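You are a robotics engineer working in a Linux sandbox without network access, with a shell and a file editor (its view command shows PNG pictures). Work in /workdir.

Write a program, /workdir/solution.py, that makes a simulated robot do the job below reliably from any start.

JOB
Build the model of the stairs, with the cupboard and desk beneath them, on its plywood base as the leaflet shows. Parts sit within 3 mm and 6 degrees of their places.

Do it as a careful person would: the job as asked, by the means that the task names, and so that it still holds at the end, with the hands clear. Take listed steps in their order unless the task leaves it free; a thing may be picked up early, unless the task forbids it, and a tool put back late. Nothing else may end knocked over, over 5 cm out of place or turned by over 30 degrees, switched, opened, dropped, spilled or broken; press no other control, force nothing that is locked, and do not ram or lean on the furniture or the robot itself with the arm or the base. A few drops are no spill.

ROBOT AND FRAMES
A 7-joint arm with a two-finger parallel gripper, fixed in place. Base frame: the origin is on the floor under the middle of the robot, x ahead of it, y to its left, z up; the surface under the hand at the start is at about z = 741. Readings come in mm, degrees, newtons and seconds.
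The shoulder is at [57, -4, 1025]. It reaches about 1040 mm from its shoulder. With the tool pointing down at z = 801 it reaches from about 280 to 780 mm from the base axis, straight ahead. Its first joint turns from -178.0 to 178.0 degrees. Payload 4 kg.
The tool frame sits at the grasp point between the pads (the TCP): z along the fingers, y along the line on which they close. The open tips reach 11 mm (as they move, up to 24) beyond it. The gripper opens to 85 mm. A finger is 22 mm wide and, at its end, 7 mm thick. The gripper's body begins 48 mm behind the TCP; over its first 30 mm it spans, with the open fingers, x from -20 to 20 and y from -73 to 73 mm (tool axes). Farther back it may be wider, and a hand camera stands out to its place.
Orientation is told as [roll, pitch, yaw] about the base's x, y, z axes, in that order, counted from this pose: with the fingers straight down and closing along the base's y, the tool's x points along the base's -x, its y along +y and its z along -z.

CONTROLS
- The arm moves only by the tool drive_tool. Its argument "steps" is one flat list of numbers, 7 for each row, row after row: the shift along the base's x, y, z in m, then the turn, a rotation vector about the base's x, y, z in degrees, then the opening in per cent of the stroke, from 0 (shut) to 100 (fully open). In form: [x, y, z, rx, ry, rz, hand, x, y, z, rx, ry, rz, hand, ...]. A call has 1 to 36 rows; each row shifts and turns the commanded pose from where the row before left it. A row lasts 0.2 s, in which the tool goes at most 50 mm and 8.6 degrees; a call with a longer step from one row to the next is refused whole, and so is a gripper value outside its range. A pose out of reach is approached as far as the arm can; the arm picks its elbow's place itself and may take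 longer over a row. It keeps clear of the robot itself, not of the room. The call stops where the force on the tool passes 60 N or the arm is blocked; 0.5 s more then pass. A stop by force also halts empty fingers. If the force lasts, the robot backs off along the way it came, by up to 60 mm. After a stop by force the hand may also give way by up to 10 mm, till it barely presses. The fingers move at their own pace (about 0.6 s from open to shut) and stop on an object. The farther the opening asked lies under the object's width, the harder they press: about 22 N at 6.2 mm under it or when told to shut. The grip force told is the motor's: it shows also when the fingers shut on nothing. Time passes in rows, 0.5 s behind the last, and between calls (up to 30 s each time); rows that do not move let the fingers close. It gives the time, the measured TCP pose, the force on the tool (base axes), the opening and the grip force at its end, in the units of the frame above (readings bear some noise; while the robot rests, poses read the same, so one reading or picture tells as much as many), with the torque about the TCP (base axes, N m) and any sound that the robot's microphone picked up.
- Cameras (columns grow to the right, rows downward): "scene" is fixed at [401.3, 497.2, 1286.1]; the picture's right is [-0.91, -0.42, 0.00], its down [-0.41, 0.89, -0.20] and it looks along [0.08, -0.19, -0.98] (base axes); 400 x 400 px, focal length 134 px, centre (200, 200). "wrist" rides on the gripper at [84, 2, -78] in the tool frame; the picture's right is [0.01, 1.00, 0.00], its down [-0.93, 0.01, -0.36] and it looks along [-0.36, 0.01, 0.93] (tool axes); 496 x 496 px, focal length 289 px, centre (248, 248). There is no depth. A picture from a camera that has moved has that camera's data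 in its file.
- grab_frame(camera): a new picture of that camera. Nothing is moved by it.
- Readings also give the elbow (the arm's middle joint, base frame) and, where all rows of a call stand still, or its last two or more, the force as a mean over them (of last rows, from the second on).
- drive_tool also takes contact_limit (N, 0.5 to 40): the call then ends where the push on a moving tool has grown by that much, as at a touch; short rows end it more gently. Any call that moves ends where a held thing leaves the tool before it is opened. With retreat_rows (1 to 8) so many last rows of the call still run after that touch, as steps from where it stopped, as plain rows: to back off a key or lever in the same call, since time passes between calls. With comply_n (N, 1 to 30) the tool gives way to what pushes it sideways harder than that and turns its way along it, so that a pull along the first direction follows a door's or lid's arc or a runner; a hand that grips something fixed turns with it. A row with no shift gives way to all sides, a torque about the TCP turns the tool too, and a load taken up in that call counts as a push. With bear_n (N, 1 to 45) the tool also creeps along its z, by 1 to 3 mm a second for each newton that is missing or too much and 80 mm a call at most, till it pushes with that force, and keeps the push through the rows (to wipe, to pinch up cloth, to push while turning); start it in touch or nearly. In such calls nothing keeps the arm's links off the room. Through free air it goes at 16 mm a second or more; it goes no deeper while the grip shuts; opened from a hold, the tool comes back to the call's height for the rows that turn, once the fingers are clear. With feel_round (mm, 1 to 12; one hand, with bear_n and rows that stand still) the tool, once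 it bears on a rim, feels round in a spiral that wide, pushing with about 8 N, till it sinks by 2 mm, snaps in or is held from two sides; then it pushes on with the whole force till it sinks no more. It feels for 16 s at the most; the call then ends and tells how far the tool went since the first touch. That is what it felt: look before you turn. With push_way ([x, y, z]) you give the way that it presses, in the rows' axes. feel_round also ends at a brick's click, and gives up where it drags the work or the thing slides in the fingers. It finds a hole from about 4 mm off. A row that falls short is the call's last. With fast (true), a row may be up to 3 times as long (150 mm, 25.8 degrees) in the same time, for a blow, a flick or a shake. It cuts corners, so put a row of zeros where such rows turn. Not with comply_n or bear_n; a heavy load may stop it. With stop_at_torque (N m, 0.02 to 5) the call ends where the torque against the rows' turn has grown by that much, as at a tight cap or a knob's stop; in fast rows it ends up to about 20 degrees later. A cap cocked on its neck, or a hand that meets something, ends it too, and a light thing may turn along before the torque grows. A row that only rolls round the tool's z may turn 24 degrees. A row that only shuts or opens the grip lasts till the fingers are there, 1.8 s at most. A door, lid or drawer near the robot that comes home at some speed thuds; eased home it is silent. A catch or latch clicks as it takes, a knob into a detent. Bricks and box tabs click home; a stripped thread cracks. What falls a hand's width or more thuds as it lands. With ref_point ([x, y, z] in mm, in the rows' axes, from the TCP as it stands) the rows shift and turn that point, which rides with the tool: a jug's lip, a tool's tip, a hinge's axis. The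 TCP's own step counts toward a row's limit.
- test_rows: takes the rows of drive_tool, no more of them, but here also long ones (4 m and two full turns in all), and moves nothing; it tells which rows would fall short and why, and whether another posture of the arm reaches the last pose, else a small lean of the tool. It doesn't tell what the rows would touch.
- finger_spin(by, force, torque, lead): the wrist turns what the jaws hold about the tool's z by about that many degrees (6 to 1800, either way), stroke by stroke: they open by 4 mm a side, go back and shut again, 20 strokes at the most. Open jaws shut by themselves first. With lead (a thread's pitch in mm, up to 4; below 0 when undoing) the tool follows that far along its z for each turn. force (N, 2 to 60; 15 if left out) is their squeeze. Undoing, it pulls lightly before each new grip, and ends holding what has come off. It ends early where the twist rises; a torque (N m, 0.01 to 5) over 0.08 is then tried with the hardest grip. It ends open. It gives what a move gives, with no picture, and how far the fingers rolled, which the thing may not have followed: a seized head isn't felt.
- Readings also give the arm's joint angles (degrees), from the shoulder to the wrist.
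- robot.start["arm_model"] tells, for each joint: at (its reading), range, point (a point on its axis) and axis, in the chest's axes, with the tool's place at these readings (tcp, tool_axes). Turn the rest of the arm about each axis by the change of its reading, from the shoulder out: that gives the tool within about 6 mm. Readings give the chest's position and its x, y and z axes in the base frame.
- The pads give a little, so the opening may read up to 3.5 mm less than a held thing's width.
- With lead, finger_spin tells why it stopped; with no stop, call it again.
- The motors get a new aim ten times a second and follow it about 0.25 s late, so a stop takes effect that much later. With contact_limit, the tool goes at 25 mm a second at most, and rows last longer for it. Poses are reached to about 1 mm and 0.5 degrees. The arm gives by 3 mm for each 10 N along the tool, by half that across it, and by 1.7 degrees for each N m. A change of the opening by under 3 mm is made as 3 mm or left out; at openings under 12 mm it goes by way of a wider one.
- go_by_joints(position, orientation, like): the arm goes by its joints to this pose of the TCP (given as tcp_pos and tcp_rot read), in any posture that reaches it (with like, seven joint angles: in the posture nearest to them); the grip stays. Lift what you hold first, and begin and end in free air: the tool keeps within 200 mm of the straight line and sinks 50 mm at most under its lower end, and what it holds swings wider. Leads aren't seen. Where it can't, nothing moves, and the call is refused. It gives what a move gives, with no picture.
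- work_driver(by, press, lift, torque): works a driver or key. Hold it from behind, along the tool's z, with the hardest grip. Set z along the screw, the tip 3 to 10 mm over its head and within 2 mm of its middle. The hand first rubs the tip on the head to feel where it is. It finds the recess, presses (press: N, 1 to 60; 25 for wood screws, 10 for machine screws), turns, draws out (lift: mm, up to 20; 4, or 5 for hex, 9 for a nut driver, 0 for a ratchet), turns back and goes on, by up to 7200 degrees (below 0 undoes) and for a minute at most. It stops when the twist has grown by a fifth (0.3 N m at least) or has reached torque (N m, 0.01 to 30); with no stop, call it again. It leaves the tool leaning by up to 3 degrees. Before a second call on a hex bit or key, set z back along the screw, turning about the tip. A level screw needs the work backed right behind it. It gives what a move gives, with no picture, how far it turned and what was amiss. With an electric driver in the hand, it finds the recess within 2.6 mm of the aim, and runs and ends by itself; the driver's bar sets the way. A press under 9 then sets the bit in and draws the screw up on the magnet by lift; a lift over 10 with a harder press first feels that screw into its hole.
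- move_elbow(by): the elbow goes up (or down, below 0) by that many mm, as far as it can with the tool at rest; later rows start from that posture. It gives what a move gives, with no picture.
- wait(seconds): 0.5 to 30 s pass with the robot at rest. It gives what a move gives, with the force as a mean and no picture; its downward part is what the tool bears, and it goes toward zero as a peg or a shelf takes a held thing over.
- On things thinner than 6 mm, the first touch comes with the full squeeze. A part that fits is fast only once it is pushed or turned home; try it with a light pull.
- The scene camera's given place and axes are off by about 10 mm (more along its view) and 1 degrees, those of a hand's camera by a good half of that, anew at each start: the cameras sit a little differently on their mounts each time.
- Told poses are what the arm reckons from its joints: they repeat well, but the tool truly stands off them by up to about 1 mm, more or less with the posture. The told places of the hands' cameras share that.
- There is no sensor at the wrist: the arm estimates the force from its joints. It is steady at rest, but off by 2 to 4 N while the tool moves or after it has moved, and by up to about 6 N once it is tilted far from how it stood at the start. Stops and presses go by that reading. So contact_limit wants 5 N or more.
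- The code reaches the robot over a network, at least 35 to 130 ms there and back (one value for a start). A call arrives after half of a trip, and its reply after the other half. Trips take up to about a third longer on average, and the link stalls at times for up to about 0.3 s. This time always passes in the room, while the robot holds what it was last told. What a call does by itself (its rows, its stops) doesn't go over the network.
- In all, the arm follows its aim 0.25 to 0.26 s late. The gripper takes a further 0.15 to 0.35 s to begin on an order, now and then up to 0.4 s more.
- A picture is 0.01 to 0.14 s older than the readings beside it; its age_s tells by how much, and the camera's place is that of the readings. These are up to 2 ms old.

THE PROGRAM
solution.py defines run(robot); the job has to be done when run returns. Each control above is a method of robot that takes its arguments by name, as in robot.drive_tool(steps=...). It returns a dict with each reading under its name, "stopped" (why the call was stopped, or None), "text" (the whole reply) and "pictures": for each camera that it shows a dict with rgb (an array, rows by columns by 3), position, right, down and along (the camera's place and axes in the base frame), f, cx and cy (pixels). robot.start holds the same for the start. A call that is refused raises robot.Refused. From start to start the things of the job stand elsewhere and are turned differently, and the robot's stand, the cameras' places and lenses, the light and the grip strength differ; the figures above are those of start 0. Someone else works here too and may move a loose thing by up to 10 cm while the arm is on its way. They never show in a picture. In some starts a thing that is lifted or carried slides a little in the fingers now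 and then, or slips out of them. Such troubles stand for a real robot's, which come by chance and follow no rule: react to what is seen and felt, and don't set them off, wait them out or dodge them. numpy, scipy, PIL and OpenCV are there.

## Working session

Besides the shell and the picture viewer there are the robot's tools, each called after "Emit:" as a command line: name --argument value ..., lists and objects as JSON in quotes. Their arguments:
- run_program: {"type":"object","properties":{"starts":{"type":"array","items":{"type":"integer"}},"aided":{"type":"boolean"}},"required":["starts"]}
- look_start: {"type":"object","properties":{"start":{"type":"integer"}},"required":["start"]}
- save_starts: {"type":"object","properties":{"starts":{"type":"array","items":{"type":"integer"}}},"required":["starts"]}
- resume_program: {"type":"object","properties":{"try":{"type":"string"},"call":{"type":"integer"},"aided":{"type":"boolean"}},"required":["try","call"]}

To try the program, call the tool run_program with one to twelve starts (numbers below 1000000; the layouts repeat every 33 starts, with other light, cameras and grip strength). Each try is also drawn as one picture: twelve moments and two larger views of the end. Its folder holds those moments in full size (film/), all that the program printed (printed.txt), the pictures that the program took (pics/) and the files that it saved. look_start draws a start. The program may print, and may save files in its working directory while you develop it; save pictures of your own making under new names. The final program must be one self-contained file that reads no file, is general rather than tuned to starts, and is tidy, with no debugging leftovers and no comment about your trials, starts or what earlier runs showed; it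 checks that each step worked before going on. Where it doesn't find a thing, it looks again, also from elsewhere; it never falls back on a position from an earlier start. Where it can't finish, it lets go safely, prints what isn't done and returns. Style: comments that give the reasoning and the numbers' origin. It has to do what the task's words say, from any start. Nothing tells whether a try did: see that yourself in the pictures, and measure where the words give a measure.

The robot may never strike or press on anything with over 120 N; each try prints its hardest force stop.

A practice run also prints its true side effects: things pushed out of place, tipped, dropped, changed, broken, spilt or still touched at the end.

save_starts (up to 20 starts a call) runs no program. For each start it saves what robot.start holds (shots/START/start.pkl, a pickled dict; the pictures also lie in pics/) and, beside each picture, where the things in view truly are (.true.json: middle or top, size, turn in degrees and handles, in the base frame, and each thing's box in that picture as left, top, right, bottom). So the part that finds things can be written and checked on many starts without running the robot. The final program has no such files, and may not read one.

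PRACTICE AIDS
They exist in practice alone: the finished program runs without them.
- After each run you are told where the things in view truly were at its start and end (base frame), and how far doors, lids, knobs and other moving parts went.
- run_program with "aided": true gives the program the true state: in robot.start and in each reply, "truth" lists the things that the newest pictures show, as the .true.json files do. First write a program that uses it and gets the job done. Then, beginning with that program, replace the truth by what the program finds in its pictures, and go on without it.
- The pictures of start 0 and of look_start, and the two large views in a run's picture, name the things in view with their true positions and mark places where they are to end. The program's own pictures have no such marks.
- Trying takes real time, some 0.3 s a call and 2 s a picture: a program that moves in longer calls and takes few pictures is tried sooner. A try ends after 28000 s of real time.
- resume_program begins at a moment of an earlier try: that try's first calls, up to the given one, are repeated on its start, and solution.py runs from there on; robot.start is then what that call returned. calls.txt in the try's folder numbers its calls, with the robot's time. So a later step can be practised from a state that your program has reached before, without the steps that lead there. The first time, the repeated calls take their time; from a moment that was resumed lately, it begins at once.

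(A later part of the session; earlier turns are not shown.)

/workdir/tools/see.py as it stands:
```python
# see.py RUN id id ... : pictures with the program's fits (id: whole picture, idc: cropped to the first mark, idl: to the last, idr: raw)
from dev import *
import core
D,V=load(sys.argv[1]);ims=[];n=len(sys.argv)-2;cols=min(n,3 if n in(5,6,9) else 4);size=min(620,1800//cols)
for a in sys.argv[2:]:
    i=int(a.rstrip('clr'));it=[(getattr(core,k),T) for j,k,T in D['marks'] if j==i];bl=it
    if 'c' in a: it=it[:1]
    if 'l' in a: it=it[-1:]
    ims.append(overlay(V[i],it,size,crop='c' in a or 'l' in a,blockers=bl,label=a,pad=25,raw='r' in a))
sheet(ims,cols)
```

```bash
cd /workdir; python3 tools/sm.py 024; for r in 35 36; do echo ==== $r; sed -n '/== checkpoint 18 /,$p' runs/024_start$r/notes.txt | grep -v "^ stage\|^REVIEW\|^ sight" | cut -c1-230 | head -60; done
```

```text
024_start16 found 19 min 0.63 false 0.5 | 0:[not where it was] 0t1:R.. 5:~65. 18:R~143.. 19: end:1478 review sup 0.54 off 1.1 rot 0.6
024_start17 found 19 min 0.63 false 0.46 | 0:~24. 1:~30.f 2:R.. 3:[drop] 3t1:. 5:~65. 10:R.. 11:SR.. 18:R~158.. 19: end:1614 review sup 0.45 off 1.2 rot 0.8
024_start33 found 19 min 0.62 false 0.47 | 0:[not where it was] 0t1:. 3:[on the desk lid] 3t1:. 4:.f 18:R.. 19: end:1454 review sup 0.47 off 1.2 rot 0.7
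024_start34 found 19 min 0.63 false 0.47 | 0:~28. 3:[drop] 3t1:. 4:.f 15:[it has to go] 15t1:. 18:R.~157. 19: end:1541 review sup 0.54 off 1.3 rot 1.0
024_start35 found 19 min 0.61 false 0.45 | !!REFUSED go_by_joints it found no way there; nothing moved 0:R.. 1:~34. 3:~45. 4:.f 6:.f 7:~71. 10:~88. 17:~130. 18:R.[not where it was] 18t2:R.[not where it was] 18t5:R.[not where it was] 18t8:. 19:?? end:1761 review sup 0.47 off 1.7 rot 1.7
024_start36 found 19 min 0.56 false 0.44 | 0:.f 3:.2 4:.f 5:.f 6:.f 7:.2 11:.2 18:R.[not where it was] 18t2:R.[not where it was] 18t5:R.[not where it was] 18t8:R.[not where it was] 18t11:. 19:????? end:1943 review sup 0.46 off 1.4 rot 0.9
024_start37 found 19 min 0.44 false 0.45 | 3:~42. 5:[drop] 5t1:R.~71. 18:R~148.[than it seemed to] 18t2:. 19: end:1538 review sup 0.51 off 1.5 rot 1.6
024_start38 found 19 min 0.67 false 0.43 | 3:~41~43. 18:R.. 19: end:1373 review sup 0.52 off 1.2 rot 0.5
024_start40 found 19 min 0.48 false 0.51 | 0:~24. 1:~29~31.f 3:[than it seemed to] 3t1:. 11:[close on the tread] 11t1:SSS. 17:.2 18:R.. 19:?? end:1720 review sup 0.50 off 1.6 rot 0.8
024_start41 found 19 min 0.7 false 0.46 | 0:.f 1:.f 3:.2 18:R.. 19: end:1347 review sup 0.59 off 1.1 rot 0.9
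024_start42 found 19 min 0.45 false 0.47 | 2:~36. 8:~72. 11:~90. 18:R.. 19: end:1444 review sup 0.57 off 1.5 rot 1.0
024_start43 found 19 min 0.66 false 0.45 | 8:[get to its place] 8t1:.?~85[it has to go] 5t2:[it has to go] 5t3:[it has to go] 5t4:[it has to go] 5t5:[it has to go] 5t6:[it has to go] 5t7:[it has to go] 5t8:[it has to go] 5t9:[it has to go] 5t10:[it has to go] 5t11:[it has to go] 5t12:[it has to go] 5t13:[it has to go] 5t14:[it has to go] 5t15:[it has to go] 5t16: end:853 review sup 0.25 off 3.1 rot 1.1
==== 35
== checkpoint 18 call 454 t 905.30 real 1292
stopover 7.52 (301.0 -10.0 -1.2 | -37.8 27.2 -19.5)
pick handrail 7.52 0.00 0.95 6.57 26 16 (0.0 -17.9 0.0 | 90.0 33.0 180.0)
 remeasure 133 0.68 (0.6 -167.9 -0.1 | -90.5 -0.2 -33.0)
 remeasure 134 0.64 (0.7 -167.5 -0.2 | -90.7 -0.5 -32.9)
 at (-0.6 -0.3 1.0 | -0.1 -0.2 -0.3) [1.  1.  2.2]
 shut 10.00 (-0.7 -0.2 0.6 | -0.2 -0.2 -0.3) [1.  1.  2.3] 47.70 6.06
 held 135 0.79 42 (-0.2 -0.3 0.2 | 0.0 0.1 0.1) 10.00 
 way [   1 -168   24] [  95 -196   44] [ 195 -142   66] [ 195 -142   86] [ 278 -139  109] [297 -90 110] [301 -10  29]
 way [301 -10  26] [301 -10  29]
 way [301 -10  29] [301 -10  29]
 held 136 0.73 42 (0.2 -0.2 -0.2 | -0.0 0.3 0.1) 10.00 
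 down (0.1 0.7 -0.2 | -0.1 -0.0 -0.1) [ 1.2 -1.   4.7] True
pick handrail 2.19 0.00 1.46 0.73 28 28 (0.0 0.0 13.9 | 180.0 0.0 180.0)
  [478] go_by_joints heard: thud, thud [34, 11, -1, 84, 0, 83, 0]
 remeasure 137 0.03 (299.9 -20.7 -3.0 | 0.0 33.1 -1.4)
TROUBLE the handrail is not where it was
== checkpoint 18t2 call 481 t 985.10 real 1389
 hunt [138, 139, 140] 0.65 (386.8 152.7 10.1 | 88.4 -0.7 -66.4)
 hunt [141, 142, 143] 0.62 (387.0 153.3 10.4 | 90.0 -1.8 -66.4)
stopover 10.98 (301.0 -10.0 -1.2 | 142.2 -27.2 4.5)
pick handrail 10.98 0.75 1.33 8.90 26 16 (5.4 19.9 3.5 | -99.5 31.8 162.3)
 remeasure 144 0.62 (387.1 153.1 -7.7 | 89.6 -1.3 -66.4)
 remeasure 145 0.72 (387.3 153.0 -7.9 | 89.4 -1.1 -66.4)
 at (-0.1 0.1 -1.4 | -0.1 0.2 0.1) [1.1 0.3 2.4]
 shut 10.00 (0.1 0.1 -1.6 | -0.1 0.3 0.1) [1.1 0.3 2.4] 25.50 6.06
 held 146 0.74 87 (-0.2 0.1 0.5 | -0.0 -0.5 -0.1) 10.00 
 way [387 153  16] [336  55 119] [301 -10 105] [301 -10  29]
 way [301 -10  28] [301 -10  29]
 held 147 0.74 83 (-0.2 -0.2 0.3 | 0.0 -0.6 0.1) 10.00 
 down (-0.2 1.1 0.2 | -0.1 -0.1 -0.1) [ 1.3 -1.5  2.5] True
pick handrail 2.66 0.00 1.69 0.98 28 28 (0.0 0.0 13.9 | 180.0 0.0 180.0)
  [516] go_by_joints  [31, 12, -4, 83, 0, 84, -1]
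 remeasure 148 0.28 (296.4 -16.8 -3.5 | 0.0 33.2 166.4)
TROUBLE the handrail is not where it was
== checkpoint 18t5 call 519 t 1112.10 real 1517
 hunt [149, 150, 151] 0.64 (301.4 -16.9 15.7 | 90.3 -0.3 -160.2)
 hunt [152, 153, 154] 0.66 (301.5 -17.1 15.6 | 91.1 -0.9 -160.2)
stopover 8.02 (301.0 -10.0 -1.2 | 37.8 27.2 -160.5)
pick handrail 8.02 0.00 0.78 7.23 26 16 (0.0 17.9 0.0 | 90.0 -33.0 0.0)
 remeasure 155 0.74 (301.4 -16.8 -2.3 | 88.8 0.8 19.8)
 remeasure 156 0.71 (301.7 -16.7 -2.5 | 89.6 0.4 19.7)
 at (0.1 -0.2 -0.1 | -0.3 0.0 -0.3) [ 0.4 -0.4  1.5]
 shut 10.00 (0.0 -0.4 -0.6 | -0.0 -0.2 0.0) [ 0.8 -0.2  1.7] 46.30 6.06
 held 157 0.71 47 (-0.3 0.1 0.5 | 0.0 -0.3 0.0) 10.00 
 way [301 -17  21] [301 -17  81] [301 -10  89] [301 -10  29]
 way [302 -10  29] [301 -10  29]
 held 158 0.72 45 (-0.4 -0.2 0.5 | 0.2 0.4 0.1) 10.00 
 down (-1.0 0.8 0.1 | -0.4 0.2 0.1) [ 1.1 -1.7  2. ] True
pick handrail 2.79 0.75 1.10 0.94 28 28 (-6.4 0.0 15.9 | 180.0 15.0 180.0)
  [553] go_by_joints heard: thud [33, 11, -2, 84, 0, 84, 0]
 remeasure 159 0.05 (297.4 -19.6 -2.6 | -0.0 32.5 179.8)
TROUBLE the handrail is not where it was
== checkpoint 18t8 call 556 t 1226.30 real 1640
 hunt [160, 161, 162] 0.66 (438.5 -48.6 13.0 | 179.1 -31.0 20.7)
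 hunt [163, 164, 165] 0.58 (438.5 -48.4 13.1 | 1.2 31.1 -159.0)
pick handrail 3.13 0.75 1.19 1.19 28 28 (-6.4 0.0 15.9 | 180.0 15.0 180.0)
 remeasure 166 0.67 (439.4 -48.3 -4.9 | 1.1 30.4 -159.5)
 remeasure 167 0.68 (439.2 -48.3 -4.4 | 1.0 30.8 -159.3)
 at (0.1 -0.7 -0.7 | -0.2 -0.0 0.1) [ 1.2 -0.5  1.7]
==== 36
== checkpoint 18 call 470 t 961.40 real 1351
stopover 7.65 (301.0 -10.0 -1.2 | -37.8 27.2 -19.5)
pick handrail 7.65 0.00 1.30 6.35 26 16 (0.0 -17.9 0.0 | 90.0 33.0 180.0)
 remeasure 140 0.64 (5.0 -154.0 -0.7 | -90.8 -0.3 -33.6)
 remeasure 141 0.75 (4.9 -153.8 -0.5 | -91.2 -0.6 -33.6)
 at (-0.0 0.2 0.6 | 0.3 -0.0 0.1) [-0.7  0.   0.6]
 shut 10.00 (-0.0 0.2 0.5 | 0.3 -0.0 0.1) [-0.8 -0.1  1.1] 32.50 6.03
 held 142 0.68 69 (-0.0 0.1 0.1 | -0.0 -0.3 0.1) 10.00 TRUE [ 0.6 -0.1  1.4] foot -0.2 tilt 91
 way [   5 -154   23] [  97 -186   44] [ 143 -202   44] [ 195 -137   66] [ 242 -153  107] [295 -90 110] [301 -10  29]
 way [301 -10  28] [301 -10  29]
 held 143 0.63 69 (-0.1 0.3 -0.1 | 0.1 -0.0 0.2) 10.00 TRUE [-0.5 -0.7  0.4] foot -90.3 tilt 45
 down (-0.2 1.0 -0.6 | -0.3 0.2 0.0) [-0.1 -2.3  1.1] True
pick handrail 2.21 0.00 1.48 0.73 28 28 (0.0 0.0 13.9 | 180.0 0.0 180.0)
  [493] go_by_joints  [16, 12, -2, 83, 0, 84, 0]
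 remeasure 144 0.14 (298.0 -20.5 -3.5 | 0.1 33.7 -0.3)
TROUBLE the handrail is not where it was
== checkpoint 18t2 call 496 t 1039.40 real 1438
 hunt [145, 146, 147] 0.57 (301.2 -21.0 15.6 | -87.4 1.5 141.5)
 hunt [148, 149, 150] 0.58 (301.0 -21.0 15.6 | -87.6 1.3 141.5)
stopover 7.66 (301.0 -10.0 -1.2 | -37.8 27.2 -19.5)
pick handrail 7.66 0.00 0.77 6.89 26 16 (0.0 -17.9 0.0 | -90.0 -33.0 0.0)
 remeasure 151 0.62 (301.5 -21.2 -2.5 | -92.4 -1.4 -38.4)
 remeasure 152 0.72 (301.7 -21.0 -2.3 | -92.2 -1.1 -38.5)
 at (0.3 0.5 0.1 | 0.0 -0.3 0.3) [0.3 0.4 2. ]
 shut 10.00 (0.4 0.6 -0.0 | 0.0 -0.3 0.3) [ 0.7 -0.5  1.7] 25.00 6.03
 held 153 0.56 68 (-0.0 0.2 -0.5 | 0.2 0.9 0.1) 10.00 TRUE [ 0.3 -0.4  0.4] foot -0.7 tilt 91
 way [302 -21  22] [301 -10  29]
 way [301 -10  29] [301 -10  29]
 held 154 0.55 69 (0.0 0.2 0.1 | 0.1 0.5 0.2) 10.00 TRUE [-1.  -0.2 -0.5] foot -92.0 tilt 45
 down (-0.0 -1.0 0.1 | -0.1 -0.1 0.2) [-1.3 -3.3  1.1] True
pick handrail 2.71 0.00 1.73 0.98 28 28 (0.0 0.0 13.9 | 180.0 0.0 180.0)
  [529] go_by_joints  [17, 12, 0, 83, 0, 84, 0]
 remeasure 155 0.15 (301.7 -20.6 -2.9 | 0.1 32.9 0.6)
TROUBLE the handrail is not where it was
== checkpoint 18t5 call 532 t 1153.50 real 1589
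 hunt [156, 157, 158] 0.57 (300.4 -14.8 15.6 | -91.5 -0.8 -29.0)
 hunt [159, 160, 161] 0.58 (300.5 -15.0 15.6 | -91.4 -0.8 -29.0)
stopover 8.29 (301.0 -10.0 -1.2 | -37.8 27.2 -19.5)
pick handrail 8.29 0.00 0.97 7.32 26 16 (0.0 -17.9 0.0 | -90.0 -33.0 0.0)
 remeasure 162 0.62 (301.2 -15.3 -2.8 | -91.7 -0.8 -29.0)
 remeasure 163 0.65 (301.1 -14.7 -2.5 | -91.7 -0.7 -29.1)
 at (0.1 -0.2 -0.0 | -0.0 0.0 -0.2) [-0.3  2.1  1.5]
 shut 10.00 (0.2 -0.3 -0.1 | 0.1 0.0 -0.2) [-0.2  2.   1.6] 52.70 6.03
 held 164 0.52 69 (-0.0 0.3 -0.3 | 0.2 0.5 0.2) 10.00 TRUE [-0.6  0.8 -0.2] foot 0.2 tilt 90
 way [301 -15  22] [301 -10  29]
 way [301 -10  29] [301 -10  29]
 held 165 0.54 69 (-0.0 0.2 -0.1 | 0.1 0.4 0.2) 10.00 TRUE [-1.  -0.2 -0.7] foot -93.0 tilt 45
 down (0.4 -1.0 -0.3 | 0.2 0.1 0.1) [-1.6 -4.   1.1] True
pick handrail 2.88 0.75 1.20 0.93 28 28 (-6.4 0.0 15.9 | 180.0 15.0 180.0)
  [565] go_by_joints  [17, 12, 0, 83, 0, 84, 0]
 remeasure 166 0.13 (297.9 -18.4 -3.2 | -0.0 33.4 -0.6)
TROUBLE the handrail is not where it was
== checkpoint 18t8 call 568 t 1259.40 real 1701
 hunt [167, 168, 169] 0.59 (301.0 -14.3 15.6 | -88.2 1.0 142.8)
 hunt [170, 171, 172] 0.59 (301.0 -14.3 15.4 | -92.6 -1.5 -37.1)
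stopover 8.90 (301.0 -10.0 -1.2 | -37.8 27.2 -19.5)
pick handrail 8.90 0.00 1.12 7.78 26 16 (0.0 -17.9 0.0 | 90.0 33.0 180.0)
 remeasure 173 0.62 (301.9 -14.8 -2.5 | -92.7 -1.5 -37.2)
 remeasure 174 0.64 (301.7 -14.2 -2.5 | -92.5 -1.4 -37.1)
 at (0.5 0.7 0.9 | -0.1 -0.0 0.2) [-0.9 -2.   1.7]
```

```bash
cd /workdir; sed -n '470,481p' runs/024_start35/calls.txt | cut -c1-420; echo; sed -n '486,495p' runs/024_start36/calls.txt | cut -c1-420; for r in 16 17 33 34 37 38 40 41 42; do echo == $r; sed -n '/== checkpoint 18 /,$p' runs/024_start$r/notes.txt | grep "stopover\|go_by\|^pick\|^ down\|remeasure" | cut -c1-130 | sed -n '1p;5,8p'; done; ls runs/024_start35
```

```text
470 960.1 s grab_frame
471 963.6 s drive_tool
472 964.5 s drive_tool
473 965.9 s drive_tool
474 967.5 s drive_tool
475 969.8 s drive_tool
476 971.5 s drive_tool
477 980.4 s go_by_joints
478 983.0 s drive_tool
479 985.1 s drive_tool
480 985.2 s grab_frame
481 986.7 s drive_tool

486 1014.8 s grab_frame
487 1018.3 s drive_tool
488 1019.1 s drive_tool
489 1020.6 s drive_tool
490 1022.2 s drive_tool
491 1024.5 s drive_tool
492 1026.2 s drive_tool
493 1035.0 s go_by_joints
494 1037.6 s drive_tool
495 1039.4 s drive_tool
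== 16
stopover 7.77 (301.0 20.0 -1.2 | -37.8 27.2 -19.5)
 down (0.1 0.1 -0.1 | -0.3 -0.1 -0.0) [ 2.  -0.2  0.7] True
pick handrail 2.20 0.00 1.48 0.72 28 28 (0.0 0.0 13.9 | 180.0 0.0 180.0)
  [493] go_by_joints  [15, 12, -1, 83, 0, 84, 0]
 remeasure 145 0.62 (300.2 10.4 -3.1 | -0.3 33.0 -0.9)
== 17
stopover 8.04 (301.0 -10.0 -1.2 | -37.8 27.2 -19.5)
 down (0.4 1.0 1.1 | 0.1 0.4 -0.1) [-0.8 -1.2  1.9] True
pick handrail 3.60 1.50 0.91 1.19 28 28 (-12.4 0.0 16.1 | 180.0 30.0 180.0)
  [553] go_by_joints  [17, 12, -3, 83, 0, 84, 0]
 remeasure 160 0.54 (301.2 -20.6 -2.9 | 0.1 32.9 1.3)
== 33
stopover 10.34 (301.0 50.0 -1.2 | -37.8 27.2 -34.5)
 down (-0.2 -0.8 -0.3 | 0.0 -0.1 -0.1) [-1.7  2.4  1.3] True
pick handrail 2.17 0.00 1.46 0.70 28 28 (0.0 0.0 13.9 | 180.0 0.0 180.0)
  [498] go_by_joints  [-5, 11, 0, 84, 0, 83, 0]
 remeasure 148 0.64 (299.7 40.9 -3.2 | -0.4 32.9 -14.6)
== 34
stopover 7.77 (301.0 -10.0 -1.2 | -37.8 27.2 -19.5)
 down (-0.4 -0.6 -0.3 | -0.1 0.1 0.1) [ 1.9 -3.   0.6] True
pick handrail 2.98 0.75 1.24 0.99 28 28 (-6.4 0.0 15.9 | 180.0 15.0 180.0)
  [511] go_by_joints  [-47, 11, 0, 83, 0, 84, 0]
 remeasure 155 0.59 (300.6 -16.2 -3.1 | -0.2 32.6 -0.1)
== 37
stopover 7.33 (301.0 -10.0 -1.2 | -37.8 27.2 -19.5)
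 down (-0.2 0.5 0.9 | -0.0 -0.2 0.0) [-5.7  1.4 -0.2] True
pick handrail 2.23 0.00 1.49 0.74 28 28 (0.0 0.0 13.9 | 180.0 0.0 180.0)
  [514] go_by_joints  [-26, 12, 0, 83, 0, 84, 0]
 remeasure 150 0.34 (302.2 -18.4 -3.1 | -0.1 33.3 1.6)
== 38
stopover 7.27 (301.0 -10.0 -1.2 | -37.8 27.2 -19.5)
 down (-0.5 0.7 -0.3 | -0.1 0.1 -0.0) [0.  0.4 0.5] True
pick handrail 2.50 0.00 1.74 0.76 28 28 (0.0 0.0 13.9 | 180.0 0.0 180.0)
  [459] go_by_joints  [19, 11, -1, 83, 0, 84, 0]
 remeasure 133 0.66 (301.3 -17.3 -3.0 | -0.3 32.9 0.5)
== 40
stopover 13.67 (301.0 -40.0 -1.2 | -40.9 26.2 -20.9)
 down (0.0 -1.2 -0.4 | 0.2 0.2 -0.0) [ 1.4 -1.4 -0.7] True
pick handrail 2.19 0.00 1.49 0.70 28 28 (0.0 0.0 13.9 | 180.0 0.0 180.0)
  [560] go_by_joints  [27, 12, -1, 83, 0, 84, 0]
 remeasure 170 0.59 (302.5 -50.1 -3.3 | -0.7 32.9 0.5)
== 41
stopover 7.78 (301.0 -10.0 -1.2 | -37.8 27.2 -19.5)
 down (0.6 0.4 -0.2 | -0.3 -0.3 0.1) [ 1.6 -0.1  2.7] True
pick handrail 2.90 0.75 1.20 0.96 28 28 (-6.4 0.0 15.9 | 180.0 15.0 180.0)
  [467] go_by_joints  [-12, 11, 0, 83, 0, 84, 0]
 remeasure 136 0.71 (300.8 -19.2 -3.2 | -0.2 32.8 1.0)
== 42
stopover 7.67 (301.0 -10.0 -1.2 | -37.8 27.2 -19.5)
 down (-0.1 0.7 0.7 | -0.3 -0.0 -0.1) [ 0.4 -1.8  3.9] True
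pick handrail 2.91 0.75 1.20 0.96 28 28 (-6.4 0.0 15.9 | 180.0 15.0 180.0)
  [457] go_by_joints  [14, 12, -2, 83, 0, 84, 0]
 remeasure 133 0.68 (301.3 -16.9 -2.9 | -0.1 32.7 0.7)
calls.txt
film
film.png
log.pkl
notes.txt
printed.txt
solution.py
```

```bash
cd /workdir; for d in runs/01[1257]* runs/02[014]*; do [ -f $d/notes.txt ] && echo $(basename $d) $(sed -n '/== checkpoint 18 /,$p' $d/notes.txt | grep "^pick handrail\|TROUBLE\|^ down" | head -4 | awk '{ if ($1=="pick") printf "%s/%s ", $7,$8; else if ($1=="down") printf "%s ", $0; else printf "TROUBLE "}' | cut -c1-90); done; grep calibrated runs/024*/notes.txt | cut -c1-60
```

```text
011_start1 26/26 down (-1.0 -2.1 -1.3 | 0.0 -0.3 0.3) [-0.6 -2.2 2.4] True 28/28 down (0.3 0.2 -0.
011_start12 26/26 down (0.2 1.4 -0.5 | -0.1 0.0 -0.1) [0.7 1.3 1.5] True 28/28 down (-0.7 0.6 -4.4 |
011_start3
011_start4
011_start5 26/26 down (-1.1 -6.2 -3.4 | 0.1 0.0 -0.2) [ 2.8 -2.5 0.1] True 28/28 TROUBLE
011_start6
015_start0 26/16 down (0.6 -0.9 -0.3 | 0.1 -0.1 -0.2) [0.5 1.2 1.1] True 28/28 TROUBLE
015_start10
015_start11 26/16 down (0.2 1.0 0.1 | -0.1 -0.1 0.1) [-1. -2.7 1. ] True 28/28 TROUBLE
015_start13 26/16 down (0.1 0.9 -0.4 | -0.3 -0.1 -0.2) [-0.6 0.6 4.2] True 28/28 TROUBLE
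015_start14
015_start15
015_start2
015_start8
017_start10
017_start16
017_start17
017_start18
017_start19
017_start2
021_start16 26/16 down (0.2 0.9 -0.3 | -0.1 -0.1 -0.0) [ 2.3 -0.9 0.8] True 28/28 TROUBLE
021_start17
021_start18 26/16 down (0.2 -0.6 0.2 | -0.0 -0.3 0.1) [-1.5 -0.6 -0.2] True 28/28 TROUBLE
021_start19 26/16 down (0.3 -1.2 -0.2 | 0.1 -0.1 0.1) [-0.8 0.1 0.5] True 28/28 TROUBLE
021_start33
021_start35
021_start38
021_start39 26/16 down (0.4 -0.4 0.7 | 0.4 -0.2 0.2) [ 0.9 -1.5 -1.3] True 28/28 TROUBLE
024_start16 26/16 down (0.1 0.1 -0.1 | -0.3 -0.1 -0.0) [ 2. -0.2 0.7] True 28/28 down (-0.4 -0.1 -
024_start17 26/16 down (0.4 1.0 1.1 | 0.1 0.4 -0.1) [-0.8 -1.2 1.9] True 28/28 down (0.5 0.2 -0.4 |
024_start33 20/16 down (-0.2 -0.8 -0.3 | 0.0 -0.1 -0.1) [-1.7 2.4 1.3] True 28/28 down (-0.0 0.6 -
024_start34 26/16 down (-0.4 -0.6 -0.3 | -0.1 0.1 0.1) [ 1.9 -3. 0.6] True 28/28 down (0.3 0.7 2.0
024_start35 26/16 down (0.1 0.7 -0.2 | -0.1 -0.0 -0.1) [ 1.2 -1. 4.7] True 28/28 TROUBLE
024_start36 26/16 down (-0.2 1.0 -0.6 | -0.3 0.2 0.0) [-0.1 -2.3 1.1] True 28/28 TROUBLE
024_start37 26/16 down (-0.2 0.5 0.9 | -0.0 -0.2 0.0) [-5.7 1.4 -0.2] True 28/28 TROUBLE
024_start38 26/16 down (-0.5 0.7 -0.3 | -0.1 0.1 -0.0) [0. 0.4 0.5] True 28/28 down (-0.3 1.1 -0.1
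024_start40 26/16 down (0.0 -1.2 -0.4 | 0.2 0.2 -0.0) [ 1.4 -1.4 -0.7] True 28/28 down (-0.0 0.5 -0.
024_start41 26/16 down (0.6 0.4 -0.2 | -0.3 -0.3 0.1) [ 1.6 -0.1 2.7] True 28/28 down (0.0 0.6 -0.8
024_start42 26/16 down (-0.1 0.7 0.7 | -0.3 -0.0 -0.1) [ 0.4 -1.8 3.9] True 28/28 down (0.2 0.4 -0.
024_start43
runs/024_start16/notes.txt:calibrated 29.90 0.91 -0.57 (392.
runs/024_start17/notes.txt:calibrated 44.40 0.90 -0.99 (471.
runs/024_start33/notes.txt:calibrated 45.60 0.89 -1.05 (488.
runs/024_start34/notes.txt:calibrated 64.80 0.91 -0.73 (533.
runs/024_start35/notes.txt:calibrated 60.70 0.89 -1.29 (300.
runs/024_start36/notes.txt:calibrated 59.80 0.82 -1.28 (398.
runs/024_start37/notes.txt:calibrated 37.50 0.86 -1.54 (563.
runs/024_start38/notes.txt:calibrated 22.00 0.92 -1.17 (368.
runs/024_start40/notes.txt:calibrated 28.50 0.87 -1.37 (295.
runs/024_start41/notes.txt:calibrated 30.60 0.91 -0.55 (609.
runs/024_start42/notes.txt:calibrated 44.10 0.90 0.31 (437.2
runs/024_start43/notes.txt:calibrated 31.90 0.93 -0.50 (517.
```

```bash
cd /workdir; cat tools/dev.py tools/s2.py tools/res.py; python3 tools/s2.py 024_start35:136 147 024_start36:143 154 024_start38:132 024_start41:135
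```

```text
import sys; sys.path.insert(0,'/workdir'); sys.path.insert(0,'/workdir/tools')
import pickle, json, time, os
from core import *
from PIL import Image
np.set_printoptions(precision=2,suppress=True,linewidth=170)
def x1views():
    L=pickle.load(open('/workdir/data/x1j.pkl','rb'))
    m=twist(np.load('/workdir/data/x1_cal.npy'));V=[]
    for l in L:
        l['pic']['rgb']=cv2.imdecode(l['pic']['jpg'],1);V.append(View(l['pic'],m,pose(l['p'],l['R']),l['opening']))
    return V,m
def overlay(v,items,size=470,crop=True,blockers=(),label='',mask=False,pad=15,raw=False):
    uvs=[v.project(apply(T,v.outline(s,T,[b for b in blockers if b[1] is not T])[0])) for s,T in items]
    H=v.rgb.shape[0];a=np.vstack(uvs) if uvs else np.zeros((0,2))
    if crop and len(a): c=(a.min(0)+a.max(0))/2;h=(a.max(0)-a.min(0)).max()/2+pad
    else: c=np.array([H/2,H/2]);h=H/2
    k=size/(2*h);M=np.array([[k,0,-(c[0]-h)*k],[0,k,-(c[1]-h)*k]])
    rgb=v.rgb.copy()
    if mask: rgb[...,2][v.free==0]=130
    im=cv2.warpAffine(rgb,M,(size,size),flags=cv2.INTER_CUBIC)
    for j,uv in enumerate([] if raw else uvs):
        for p in (uv-(c-h))*k: cv2.circle(im,tuple(int(round(q*8)) for q in p),6,[(0,255,255),(255,0,255),(255,0,0),(0,90,255),(0,255,0)][j%5],-1,cv2.LINE_AA,3)
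    cv2.putText(im,label,(3,14),0,.45,(255,255,0),1);return im
def sheet(ims,cols=4,out='/workdir/v/a.png'):
    ims=list(ims)
    while len(ims)%cols: ims.append(ims[0]*0)
    Image.fromarray(np.vstack([np.hstack(ims[i:i+cols]) for i in range(0,len(ims),cols)])).save(out)
def load(run):
    D=pickle.load(open(f'/workdir/runs/{run}/log.pkl','rb'));V=[]
    for l in D['log']:
        T=l['told'];rgb=cv2.imdecode(l['jpg'],1);v=View(dict(rgb=rgb,f=l['f'],cx=rgb.shape[1]/2,cy=rgb.shape[0]/2,position=T[:3,3],right=T[:3,0],down=T[:3,1],along=T[:3,2]),D['mount'],l['tool'],l['opening']);v.truth=l.get('truth');v.id=len(V);v.log=l;V.append(v)
    return D,V
ECHO[0]=True
def offline(run,name):
    D,V=load(run);c=D['check'][name]
    b=Builder.__new__(Builder);a=b.arm=Arm.__new__(Arm);b.parts=leaflet_steps()
    a.aim,a.grip,a.camera,a.mount=c['aim'],c['grip'],c['camera'],c['mount'];a.tool=a.aim;a.joints=posture(a.aim)[0];a.opening=a.grip;vars(b).update(c['own'])
    for p,(T,f) in zip(b.parts,c['parts']): p.pose,p.fitted=T,f
    b.held=None if c['held'] is None else b.parts[c['held']];b.unknown=[];b.tries=collections.Counter();b.handled=None
    return b,D,V
# s2.py RUN:id[clr] ... : like see.py, several runs
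from dev import *
import core
ims=[];n=len(sys.argv)-1;cols=min(n,3 if n in(5,6,9) else 4);size=min(520,1600//cols);L=functools.cache(load)
for a in sys.argv[1:]:
    if ':' in a: run,a=a.split(':')
    D,V=L(run);i=int(a.rstrip('clr'));it=[(getattr(core,k),T) for j,k,T in D['marks'] if j==i];bl=it
    if 'c' in a: it=it[:1]
    if 'l' in a: it=it[-1:]
    ims.append(overlay(V[i],it,size,crop='c' in a or 'l' in a,blockers=bl,label=run[-7:]+' '+a,pad=45,raw='r' in a))
sheet(ims,cols)
# res.py RUN CHECKPOINT : append the saved state to solution.py, print the call number
import sys,pickle,base64
c=pickle.load(open(f'/workdir/runs/{sys.argv[1]}/log.pkl','rb'))['check'][sys.argv[2]]
open('/workdir/solution.py','a').write(f"\nRESUME={base64.b64encode(pickle.dumps(c))!r}\n");print('call',c['call'])
```

View /workdir/v/a.png

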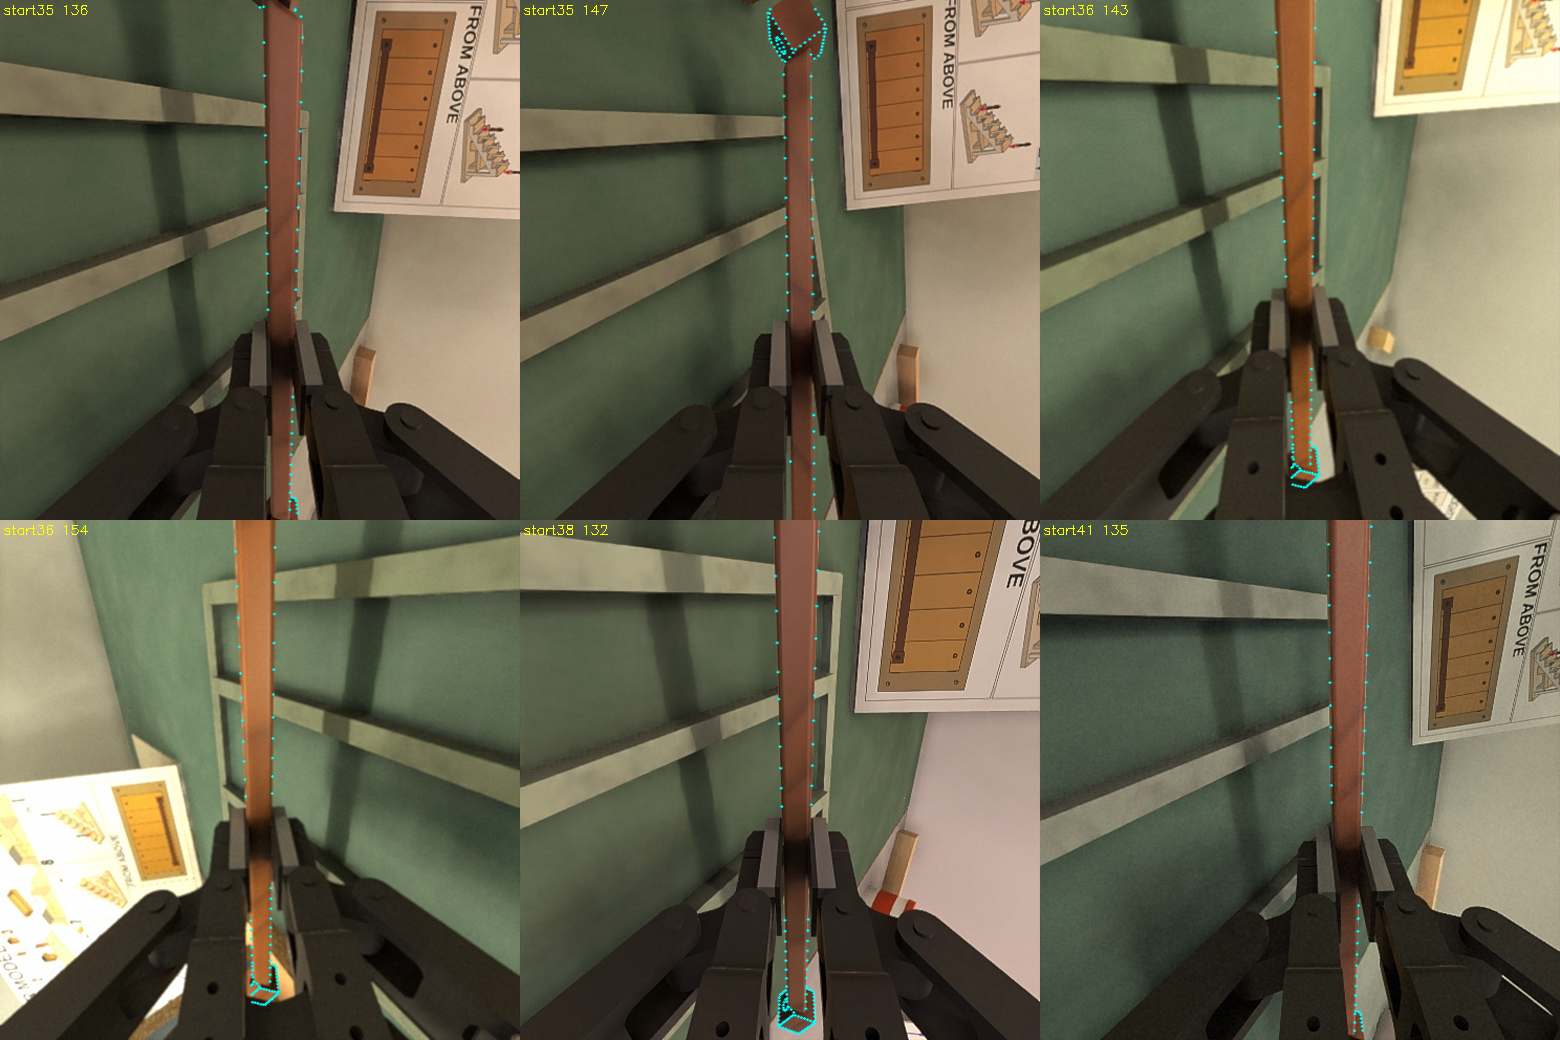

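```bash
cd /workdir; sed -n '/== checkpoint 8 /,/checkpoint 5t3/p' runs/024_start43/notes.txt | grep -v "^ stage" | cut -c1-200; echo; sed -n '/== checkpoint 15 /,/checkpoint 16/p' runs/024_start34/notes.txt | grep -v "^ stage" | cut -c1-200
```

```text
== checkpoint 8 call 220 t 425.40 real 673
pick tread 2.97 0.68 1.12 1.17 53 49 (0.0 -17.0 17.7 | 180.0 0.0 90.0)
 remeasure 69 0.91 (351.5 1.6 -8.2 | -0.0 -0.1 89.2)
 remeasure 70 0.89 (351.6 2.2 -8.3 | 0.0 -0.2 89.2)
 at (0.1 -0.3 -0.1 | 0.1 0.3 0.0) [-0.4  1.2  1.3]
 shut 42.90 (0.2 -0.3 -0.2 | 0.1 0.3 0.0) [-0.7  1.4  1.2] 23.50 37.31
 held 71 0.85 103 (0.3 0.1 0.2 | 0.0 -0.4 0.3) 42.90 TRUE [ 0.4 -0.2  0.9] foot 1.0 tilt 0
 way [351   2  18] [240 -65  78] [ 131 -135   78] [  58 -137   78] [ -56 -106   98] [-59 -37  98] [-22   0  97]
 way [-32   0  99] [-22   0  97]
 way [-25   3 105] [-22   0  97]
TROUBLE the arm does not get to its place
== checkpoint 8t1 call 234 t 457.80 real 712
 way [-28   2 102] [-67 -35 102] [ -22 -138   82] [ 127 -134   82] [314 -32  82] [352   2  25]
 way [371  -2   9] [352   2  25]
 held 72 0.85 103 (0.5 0.0 0.2 | 0.0 -0.5 -0.1) 42.90 TRUE [-0.1  0.5  1.5] foot 1.7 tilt 0
 down (-0.5 0.7 0.1 | 0.1 0.1 -0.3) [-1.5  0.8  2.2] True
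 hunt [73, 74, 75] 0.81 (352.0 2.5 9.8 | 0.2 -0.3 -90.6)
 hunt [76, 77, 78] 0.85 (352.0 2.5 16.0 | -179.9 0.1 89.4)
REVIEW cupboard 0.62 345 (-0.1 0.1 -0.1 | -1.0 0.1 -0.1) 79
REVIEW desk leg 0.60 81 (-0.3 0.1 -0.0 | -0.1 -0.2 0.6) 79
REVIEW desk well 0.57 43 (-0.2 -0.2 0.4 | 0.2 -0.2 -1.1) 79
REVIEW desk lid 0.57 287 (-1.2 0.4 0.3 | 0.2 -0.2 -1.1) 79
REVIEW wall string 0.64 649 (0.2 -0.2 -0.0 | -0.2 0.1 0.0) 79
REVIEW open string 0.25 1089 (0.0 -3.1 0.3 | -1.0 0.4 -0.4) 79
 doubt 0.80 (0.3 0.9 0.8 | 7.4 0.1 -0.0)
REVIEW tread 0.71 328 (0.5 0.0 1.0 | -0.6 0.5 0.4) 79
REVIEW tread 0.73 354 (0.5 0.4 0.7 | -0.6 -0.1 0.5) 79
pick open string 1.63 0.00 0.88 0.76 28 28 (24.0 0.0 105.9 | 180.0 0.0 180.0)
 remeasure 83 0.83 (0.3 -39.7 -7.2 | 7.4 0.1 -0.0)
 remeasure 84 0.90 (0.6 -39.6 -7.3 | 7.3 0.0 -0.1)
 at (-0.5 -0.0 -0.9 | -0.0 -0.0 0.2) [-1.3  0.6  1.8]
 shut 12.00 (-0.6 0.4 -1.0 | 0.1 -0.0 0.2) [0.7 1.3 1.4] 32.70 6.31
 held 85 0.68 104 (1.1 0.0 1.3 | -0.2 -3.2 0.1) 12.00 TRUE [-0.3  0.5  1.1] foot 0.8 tilt 9
TROUBLE there is no room for the hand where it has to go
== checkpoint 5t2 call 275 t 566.20 real 844
TROUBLE there is no room for the hand where it has to go
== checkpoint 5t3 call 275 t 566.20 real 844

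== checkpoint 15 call 402 t 812.50 real 1152
pick baluster 1.03 0.00 0.50 0.53 25 25 (0.0 0.0 92.9 | 180.0 0.0 180.0)
TROUBLE there is no room for the hand where it has to go
== checkpoint 15t1 call 402 t 812.50 real 1152
 hunt [123, 124, 125] 0.76 (288.5 -179.6 5.1 | 0.0 -0.0 178.9)
 hunt [126, 127, 128] 0.80 (288.4 -179.6 5.1 | -0.0 -0.0 -19.6)
REVIEW cupboard 0.65 233 (0.4 0.4 0.6 | 0.1 -0.4 0.9) 129
REVIEW desk leg 0.78 75 (-0.6 0.6 0.0 | 0.2 0.0 0.5) 129
REVIEW desk well 0.68 29 (0.0 0.2 0.3 | -0.0 -0.1 0.2) 129
REVIEW desk lid 0.71 252 (0.6 0.2 0.8 | -0.4 0.3 0.5) 129
REVIEW wall string 0.60 298 (0.2 0.2 0.1 | 0.1 -0.0 0.2) 129
REVIEW open string 0.82 710 (-0.2 0.3 0.2 | 0.0 0.1 0.1) 129
REVIEW tread 0.71 271 (-0.0 0.8 0.3 | -0.1 0.2 -0.1) 129
REVIEW tread 0.66 244 (-0.2 0.4 0.3 | -0.1 0.1 -0.1) 129
REVIEW tread 0.67 236 (0.2 0.6 -0.0 | -0.2 -0.0 -0.4) 129
REVIEW tread 0.67 259 (-0.1 0.7 0.0 | -0.1 -0.1 -0.1) 129
REVIEW tread 0.67 268 (0.4 1.2 -0.0 | -0.3 -0.2 -0.2) 129
REVIEW tread 0.70 387 (-0.1 0.7 -0.2 | -0.1 0.1 -0.0) 129
REVIEW baluster 0.66 293 (0.1 -0.2 0.3 | -0.2 0.1 0.0) 129
REVIEW baluster 0.69 344 (0.2 -0.1 0.1 | -0.1 0.1 0.0) 129
REVIEW baluster 0.66 346 (0.3 -0.1 0.0 | -0.1 0.1 0.0) 129
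pick baluster 1.01 0.00 0.48 0.53 25 25 (0.0 0.0 92.9 | 180.0 0.0 0.0)
 remeasure 133 0.81 (288.5 -179.6 -12.6 | 0.1 0.1 40.4)
 remeasure 134 0.78 (288.7 -179.7 -12.6 | 0.1 0.1 40.4)
 at (0.0 -0.8 0.1 | -0.1 0.1 0.1) [1.2 0.5 0.3]
 shut 9.20 (-0.0 -0.7 0.3 | -0.1 -0.0 0.1) [1.2 0.6 0.5] 58.30 5.19
 held 135 0.67 52 (0.2 0.1 0.1 | -0.2 0.2 -0.0) 9.20 TRUE [-0.1 -0.3  1.2] foot 0.7 tilt 0
 way [ 289 -180   59] [ 274 -130   79] [ 106 -110   59] [ 40 -70 199] [ 58 -40 194]
 held 136 0.74 52 (0.2 0.1 0.2 | -0.0 0.2 -0.0) 9.20 TRUE [-0.1 -0.3  0.5] foot 1.0 tilt 0
 sight 136 0.75 792 (0.5 0.1 0.1 | 0.0 0.0 0.1)
 swung 0.88 81 [-0.06  0.29]
 hover (-0.3 -0.5 19.5 | -0.1 -0.0 0.0) [ 1.1 -1.3 -0.3]
 held 137 0.69 52 (0.2 0.1 0.2 | -0.1 0.1 -0.0) 9.20 TRUE [-0.2  0.1  0.6] foot 1.1 tilt 0
 sight 137 0.76 766 (0.4 -0.2 -0.0 | 0.0 0.0 0.1)
 swung 0.86 78 [-0.03  0.38]
 hover (-0.0 -0.1 20.0 | -0.1 -0.1 0.1) [ 0.8 -1.4 -0.2]
 down (0.1 1.3 -0.1 | 0.2 0.1 0.0) [-0.1 -0.7 -0.7] True
 sight 138 0.75 801 (0.2 0.1 -0.2 | 0.1 0.0 0.1)
INSPECT baluster 0.79 (-0.4 -0.1 0.1 | -0.1 0.1 0.0) TRUE [-0.2  0.2  0.6] foot 1.1 tilt 0
== checkpoint 16 call 446 t 912.20 real 1276
```

```bash
cd /workdir; sed -n '/== checkpoint 11 /,/checkpoint 12/p' runs/024_start40/notes.txt | grep -v "^ stage\|^ sight\|^ hover" | cut -c1-200; echo; sed -n '/== checkpoint 3 /,/checkpoint 4/p' runs/024_start33/notes.txt | grep -v "^ stage\|^ sight\|^ hover" | cut -c1-200 | head -18; for r in 16 33; do sed -n '/== checkpoint 0 /,/checkpoint 1 /p' runs/024_start$r/notes.txt | grep -v "^ stage\|^ sight\|^ hover" | cut -c1-200 | head -9; done
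```

```text
== checkpoint 11 call 291 t 591.40 real 842
pick tread 11.94 6.19 4.85 0.91 49 59 (-2.3 -41.9 23.6 | 173.8 -14.9 91.6)
 remeasure 88 0.90 (210.3 -123.2 -11.7 | 2.1 13.5 -80.5)
 remeasure 89 0.94 (210.3 -122.6 -11.1 | 2.3 13.7 -80.3)
 at (-1.0 -0.3 -5.4 | -0.2 -0.0 0.2) [-0.3  0.9 -1.9]
 shut 49.30 (-1.0 -0.3 -5.4 | -0.2 -0.0 0.2) [-0.3  0.9 -1.9] 0.00 49.00
TROUBLE the fingers did not close on the tread
== checkpoint 11t1 call 300 t 609.00 real 854
 hunt [90, 91, 92] 0.78 (209.9 -123.8 12.5 | 177.9 -12.9 99.5)
 hunt [93, 94, 95] 0.84 (210.0 -124.0 12.7 | -177.7 13.5 -80.3)
REVIEW cupboard 0.60 214 (0.7 0.5 0.5 | 0.0 -0.3 0.1) 96
REVIEW desk leg 0.67 82 (-0.1 0.3 0.0 | 0.0 0.0 0.0) 96
REVIEW desk well 0.55 42 (0.2 0.4 0.3 | -0.1 -0.2 0.5) 96
REVIEW desk lid 0.65 231 (0.9 0.6 0.6 | 0.0 0.1 0.7) 96
REVIEW wall string 0.57 313 (0.1 -0.8 -0.1 | -0.4 0.1 0.2) 96
REVIEW open string 0.82 653 (0.4 0.5 0.2 | -0.0 -0.1 0.0) 96
REVIEW tread 0.63 323 (0.5 0.5 0.7 | 0.1 0.2 0.3) 96
REVIEW tread 0.63 344 (-0.3 0.7 0.3 | 0.1 -0.1 -0.6) 96
REVIEW tread 0.63 357 (0.5 0.8 0.1 | 0.1 -0.1 0.0) 96
REVIEW tread 0.65 368 (-0.3 1.2 0.2 | 0.1 -0.1 0.3) 96
REVIEW tread 0.71 312 (0.3 1.2 -0.1 | -0.1 -0.0 -0.2) 96
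slide False push (3, 0) 2 (210.0 -124.0 12.7 | -177.7 13.5 -80.3) (190.1 -126.6 12.7 | -177.7 13.5 -80.3) (281.4 -118.6 35.8 | 169.3 10.5 -83.6)
 remeasure 100 0.71 (210.2 -123.7 -5.3 | -177.6 13.7 -80.4)
 slid 0.03 [ 0.6  0.3 -1.6] (0.9 0.0 0.3 | 0.0 -0.0 -0.2) None
  [338] move_elbow  [43, 28, -17, 94, 12, 61, 39]
 hunt [101, 102, 103] 0.82 (205.4 -129.4 11.2 | -179.7 -15.1 103.7)
 hunt [104, 105, 106] 0.88 (205.3 -129.6 11.5 | -179.9 -15.7 103.8)
slide False push (7, 0.6) 2 (205.3 -129.6 11.5 | 179.9 15.7 -76.2) (224.7 -126.5 11.5 | 179.9 15.7 -92.7) (137.7 -120.8 30.1 | -180.0 0.0 -166.1)
 remeasure 107 0.62 (205.2 -129.5 -6.7 | 179.9 15.6 -76.3)
 slid -0.58 [-0.5  0.4 -1.3] (25.1 -3.8 -1.2 | 0.0 0.8 -0.3) stopped in row 3: the force on the tool changed by as much as was asked; the commanded pose now lies on the row's line, as far along as the
 hunt [108, 109, 110] 0.77 (207.6 -127.7 11.6 | 179.8 15.0 -82.1)
 hunt [111, 112, 113] 0.87 (207.6 -126.4 5.4 | -0.0 -15.7 97.9)
slide True push (7, 0.6) 3 (207.6 -126.4 5.4 | 0.0 15.7 -82.1) (237.2 -126.7 6.3 | -5.8 3.3 -106.9) (140.0 -112.5 27.7 | -180.0 0.0 -172.1)
 remeasure 114 0.59 (207.3 -126.4 -12.6 | 0.2 15.6 -82.2)
 slid -0.86 [-0.5  0.8 -0.9] (43.0 -8.8 -0.8 | -0.2 0.7 -0.2) stopped in row 3: the force on the tool changed by as much as was asked; the commanded pose now lies on the row's line, as far along as th
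 hunt [115, 116, 117] 0.78 (206.7 -125.1 11.8 | -179.8 -16.2 94.3)
 hunt [118, 119, 120] 0.84 (206.5 -123.8 5.8 | 0.0 16.7 -85.6)
pick tread 10.48 6.19 3.14 1.16 49 59 (-2.3 -41.9 23.6 | 173.8 -14.9 91.6)
 remeasure 121 0.92 (206.4 -123.9 -12.1 | -0.1 16.7 -85.7)
 remeasure 122 0.93 (206.7 -123.6 -11.9 | -0.0 16.8 -85.6)
 at (0.5 -1.1 0.4 | -0.1 0.2 -0.1) [ 0.7 -0.2 -2.1]
 shut 43.10 (0.3 -0.6 -0.1 | -0.2 0.2 -0.1) [ 0.6 -0.4 -2. ] 31.20 36.87
 held 123 0.94 98 (-0.4 0.0 0.3 | -0.1 -0.2 0.1) 43.10 TRUE [-0.4 -0.4  1.4] foot 1.5 tilt 17
 way [ 206 -124   14] [177 -77 195] [ 98   0 175]
 held 124 0.87 99 (-0.3 0.1 0.3 | 0.1 -0.6 0.1) 43.10 TRUE [-1.   0.2  1.9] foot 1.2 tilt 1
 held 125 0.89 99 (-0.3 0.1 0.4 | 0.1 -0.5 0.1) 43.10 TRUE [-0.3 -0.1  1.4] foot 1.7 tilt 1
 down (0.3 0.5 -0.4 | 0.1 -0.2 -0.0) [ 0.1 -0.3  0.3] True
INSPECT tread 0.92 (0.2 0.6 -0.3 | 0.0 0.3 -0.1) TRUE [ 0.1 -0.   0.8] foot 0.8 tilt 0
== checkpoint 12 call 405 t 907.50 real 1234

== checkpoint 3 call 134 t 291.90 real 503
pick desk lid 2.57 0.00 0.98 1.60 73.50 73.50 (0.0 -5.8 9.0 | -168.0 0.0 0.0)
 remeasure 46 0.85 (-406.3 -205.6 -2.5 | -5.4 -0.0 83.6)
 remeasure 47 0.68 (-406.9 -205.6 -2.0 | -5.4 -0.4 83.7)
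 at (0.6 0.1 0.8 | -0.2 -0.1 0.3) [-1.4  0.3  1.8]
 shut 51.90 (-0.3 -0.8 -0.4 | -0.2 -0.1 0.3) [-1.5 -0.3  1. ] 15.60 48.42
TROUBLE the fingers did not close on the desk lid
== checkpoint 3t1 call 147 t 313.90 real 519
 hunt [48, 49, 50] 0.84 (-402.2 -205.7 16.5 | 6.3 0.6 -95.8)
 hunt [51, 52, 53] 0.86 (-401.9 -205.9 16.5 | 5.8 0.6 -95.9)
pick desk lid 5.54 4.00 0.81 0.73 69.60 69.60 (0.0 -1.5 20.2 | 180.0 0.0 180.0)
 remeasure 54 0.92 (-401.9 -206.0 -1.7 | 6.0 0.3 -95.9)
 remeasure 55 0.81 (-402.2 -205.7 -1.7 | 5.9 0.5 -95.9)
 at (-0.5 0.1 0.3 | 0.0 -0.1 0.1) [-2.3  0.1  0.5]
 shut 53.00 (-0.1 -0.0 -0.7 | 0.0 -0.0 0.1) [-0.5  1.8  3.1] 21.70 49.02
 held 56 0.84 90 (-0.5 -0.2 0.8 | 0.4 0.5 -0.1) 52.60 TRUE [ 0.7 -0.3  1.2] foot 1.2 tilt 5
 way [-405 -206   16] [-356  -32   76] [-321  -16  116] [-201   -2  116] [-17 -35  96] [53 -3 78]
 held 57 0.66 91 (-0.5 -0.2 0.9 | 0.3 0.2 -0.1) 52.60 TRUE [ 0.6 -0.5  1.4] foot 0.4 tilt 1
== checkpoint 0 call 53 t 88.90 real 294
pick cupboard 4.68 1.50 1.80 1.38 66 66 (10.8 0.0 56.2 | 180.0 -30.0 180.0)
 remeasure 21 0.80 (-322.7 233.1 -18.5 | 0.0 -0.2 -77.4)
 remeasure 22 0.06 (-322.6 233.2 -18.6 | 0.0 -0.3 -77.4)
TROUBLE the cupboard is not where it was
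== checkpoint 0t1 call 58 t 134.20 real 321
 hunt [23, 24, 25] 0.76 (-368.3 304.1 -1.4 | -0.0 -1.3 -80.0)
 hunt [26, 27, 28] 0.85 (-368.4 305.0 -0.0 | 0.1 0.2 -80.1)
stopover 8.46 (52.0 120.0 -18.0 | 0.0 0.0 0.0)
== checkpoint 0 call 53 t 87.50 real 296
pick cupboard 4.25 1.50 1.37 1.38 66 66 (10.8 0.0 56.2 | 180.0 -30.0 180.0)
 remeasure 21 0.12 (-273.9 199.0 -17.9 | 0.3 -0.1 -66.1)
TROUBLE the cupboard is not where it was
== checkpoint 0t1 call 55 t 124.70 real 317
  [63] move_elbow  [52, 56, -16, 39, 27, 76, 119]
 hunt [22, 23, 24] 0.68 (-267.8 277.2 -0.8 | 0.0 -1.4 -64.1)
 hunt [25, 26, 27] 0.88 (-267.9 277.9 -0.2 | 0.1 -0.1 -63.7)
pick cupboard 4.55 1.50 1.42 1.63 66 66 (10.8 0.0 56.2 | 180.0 -30.0 180.0)
```

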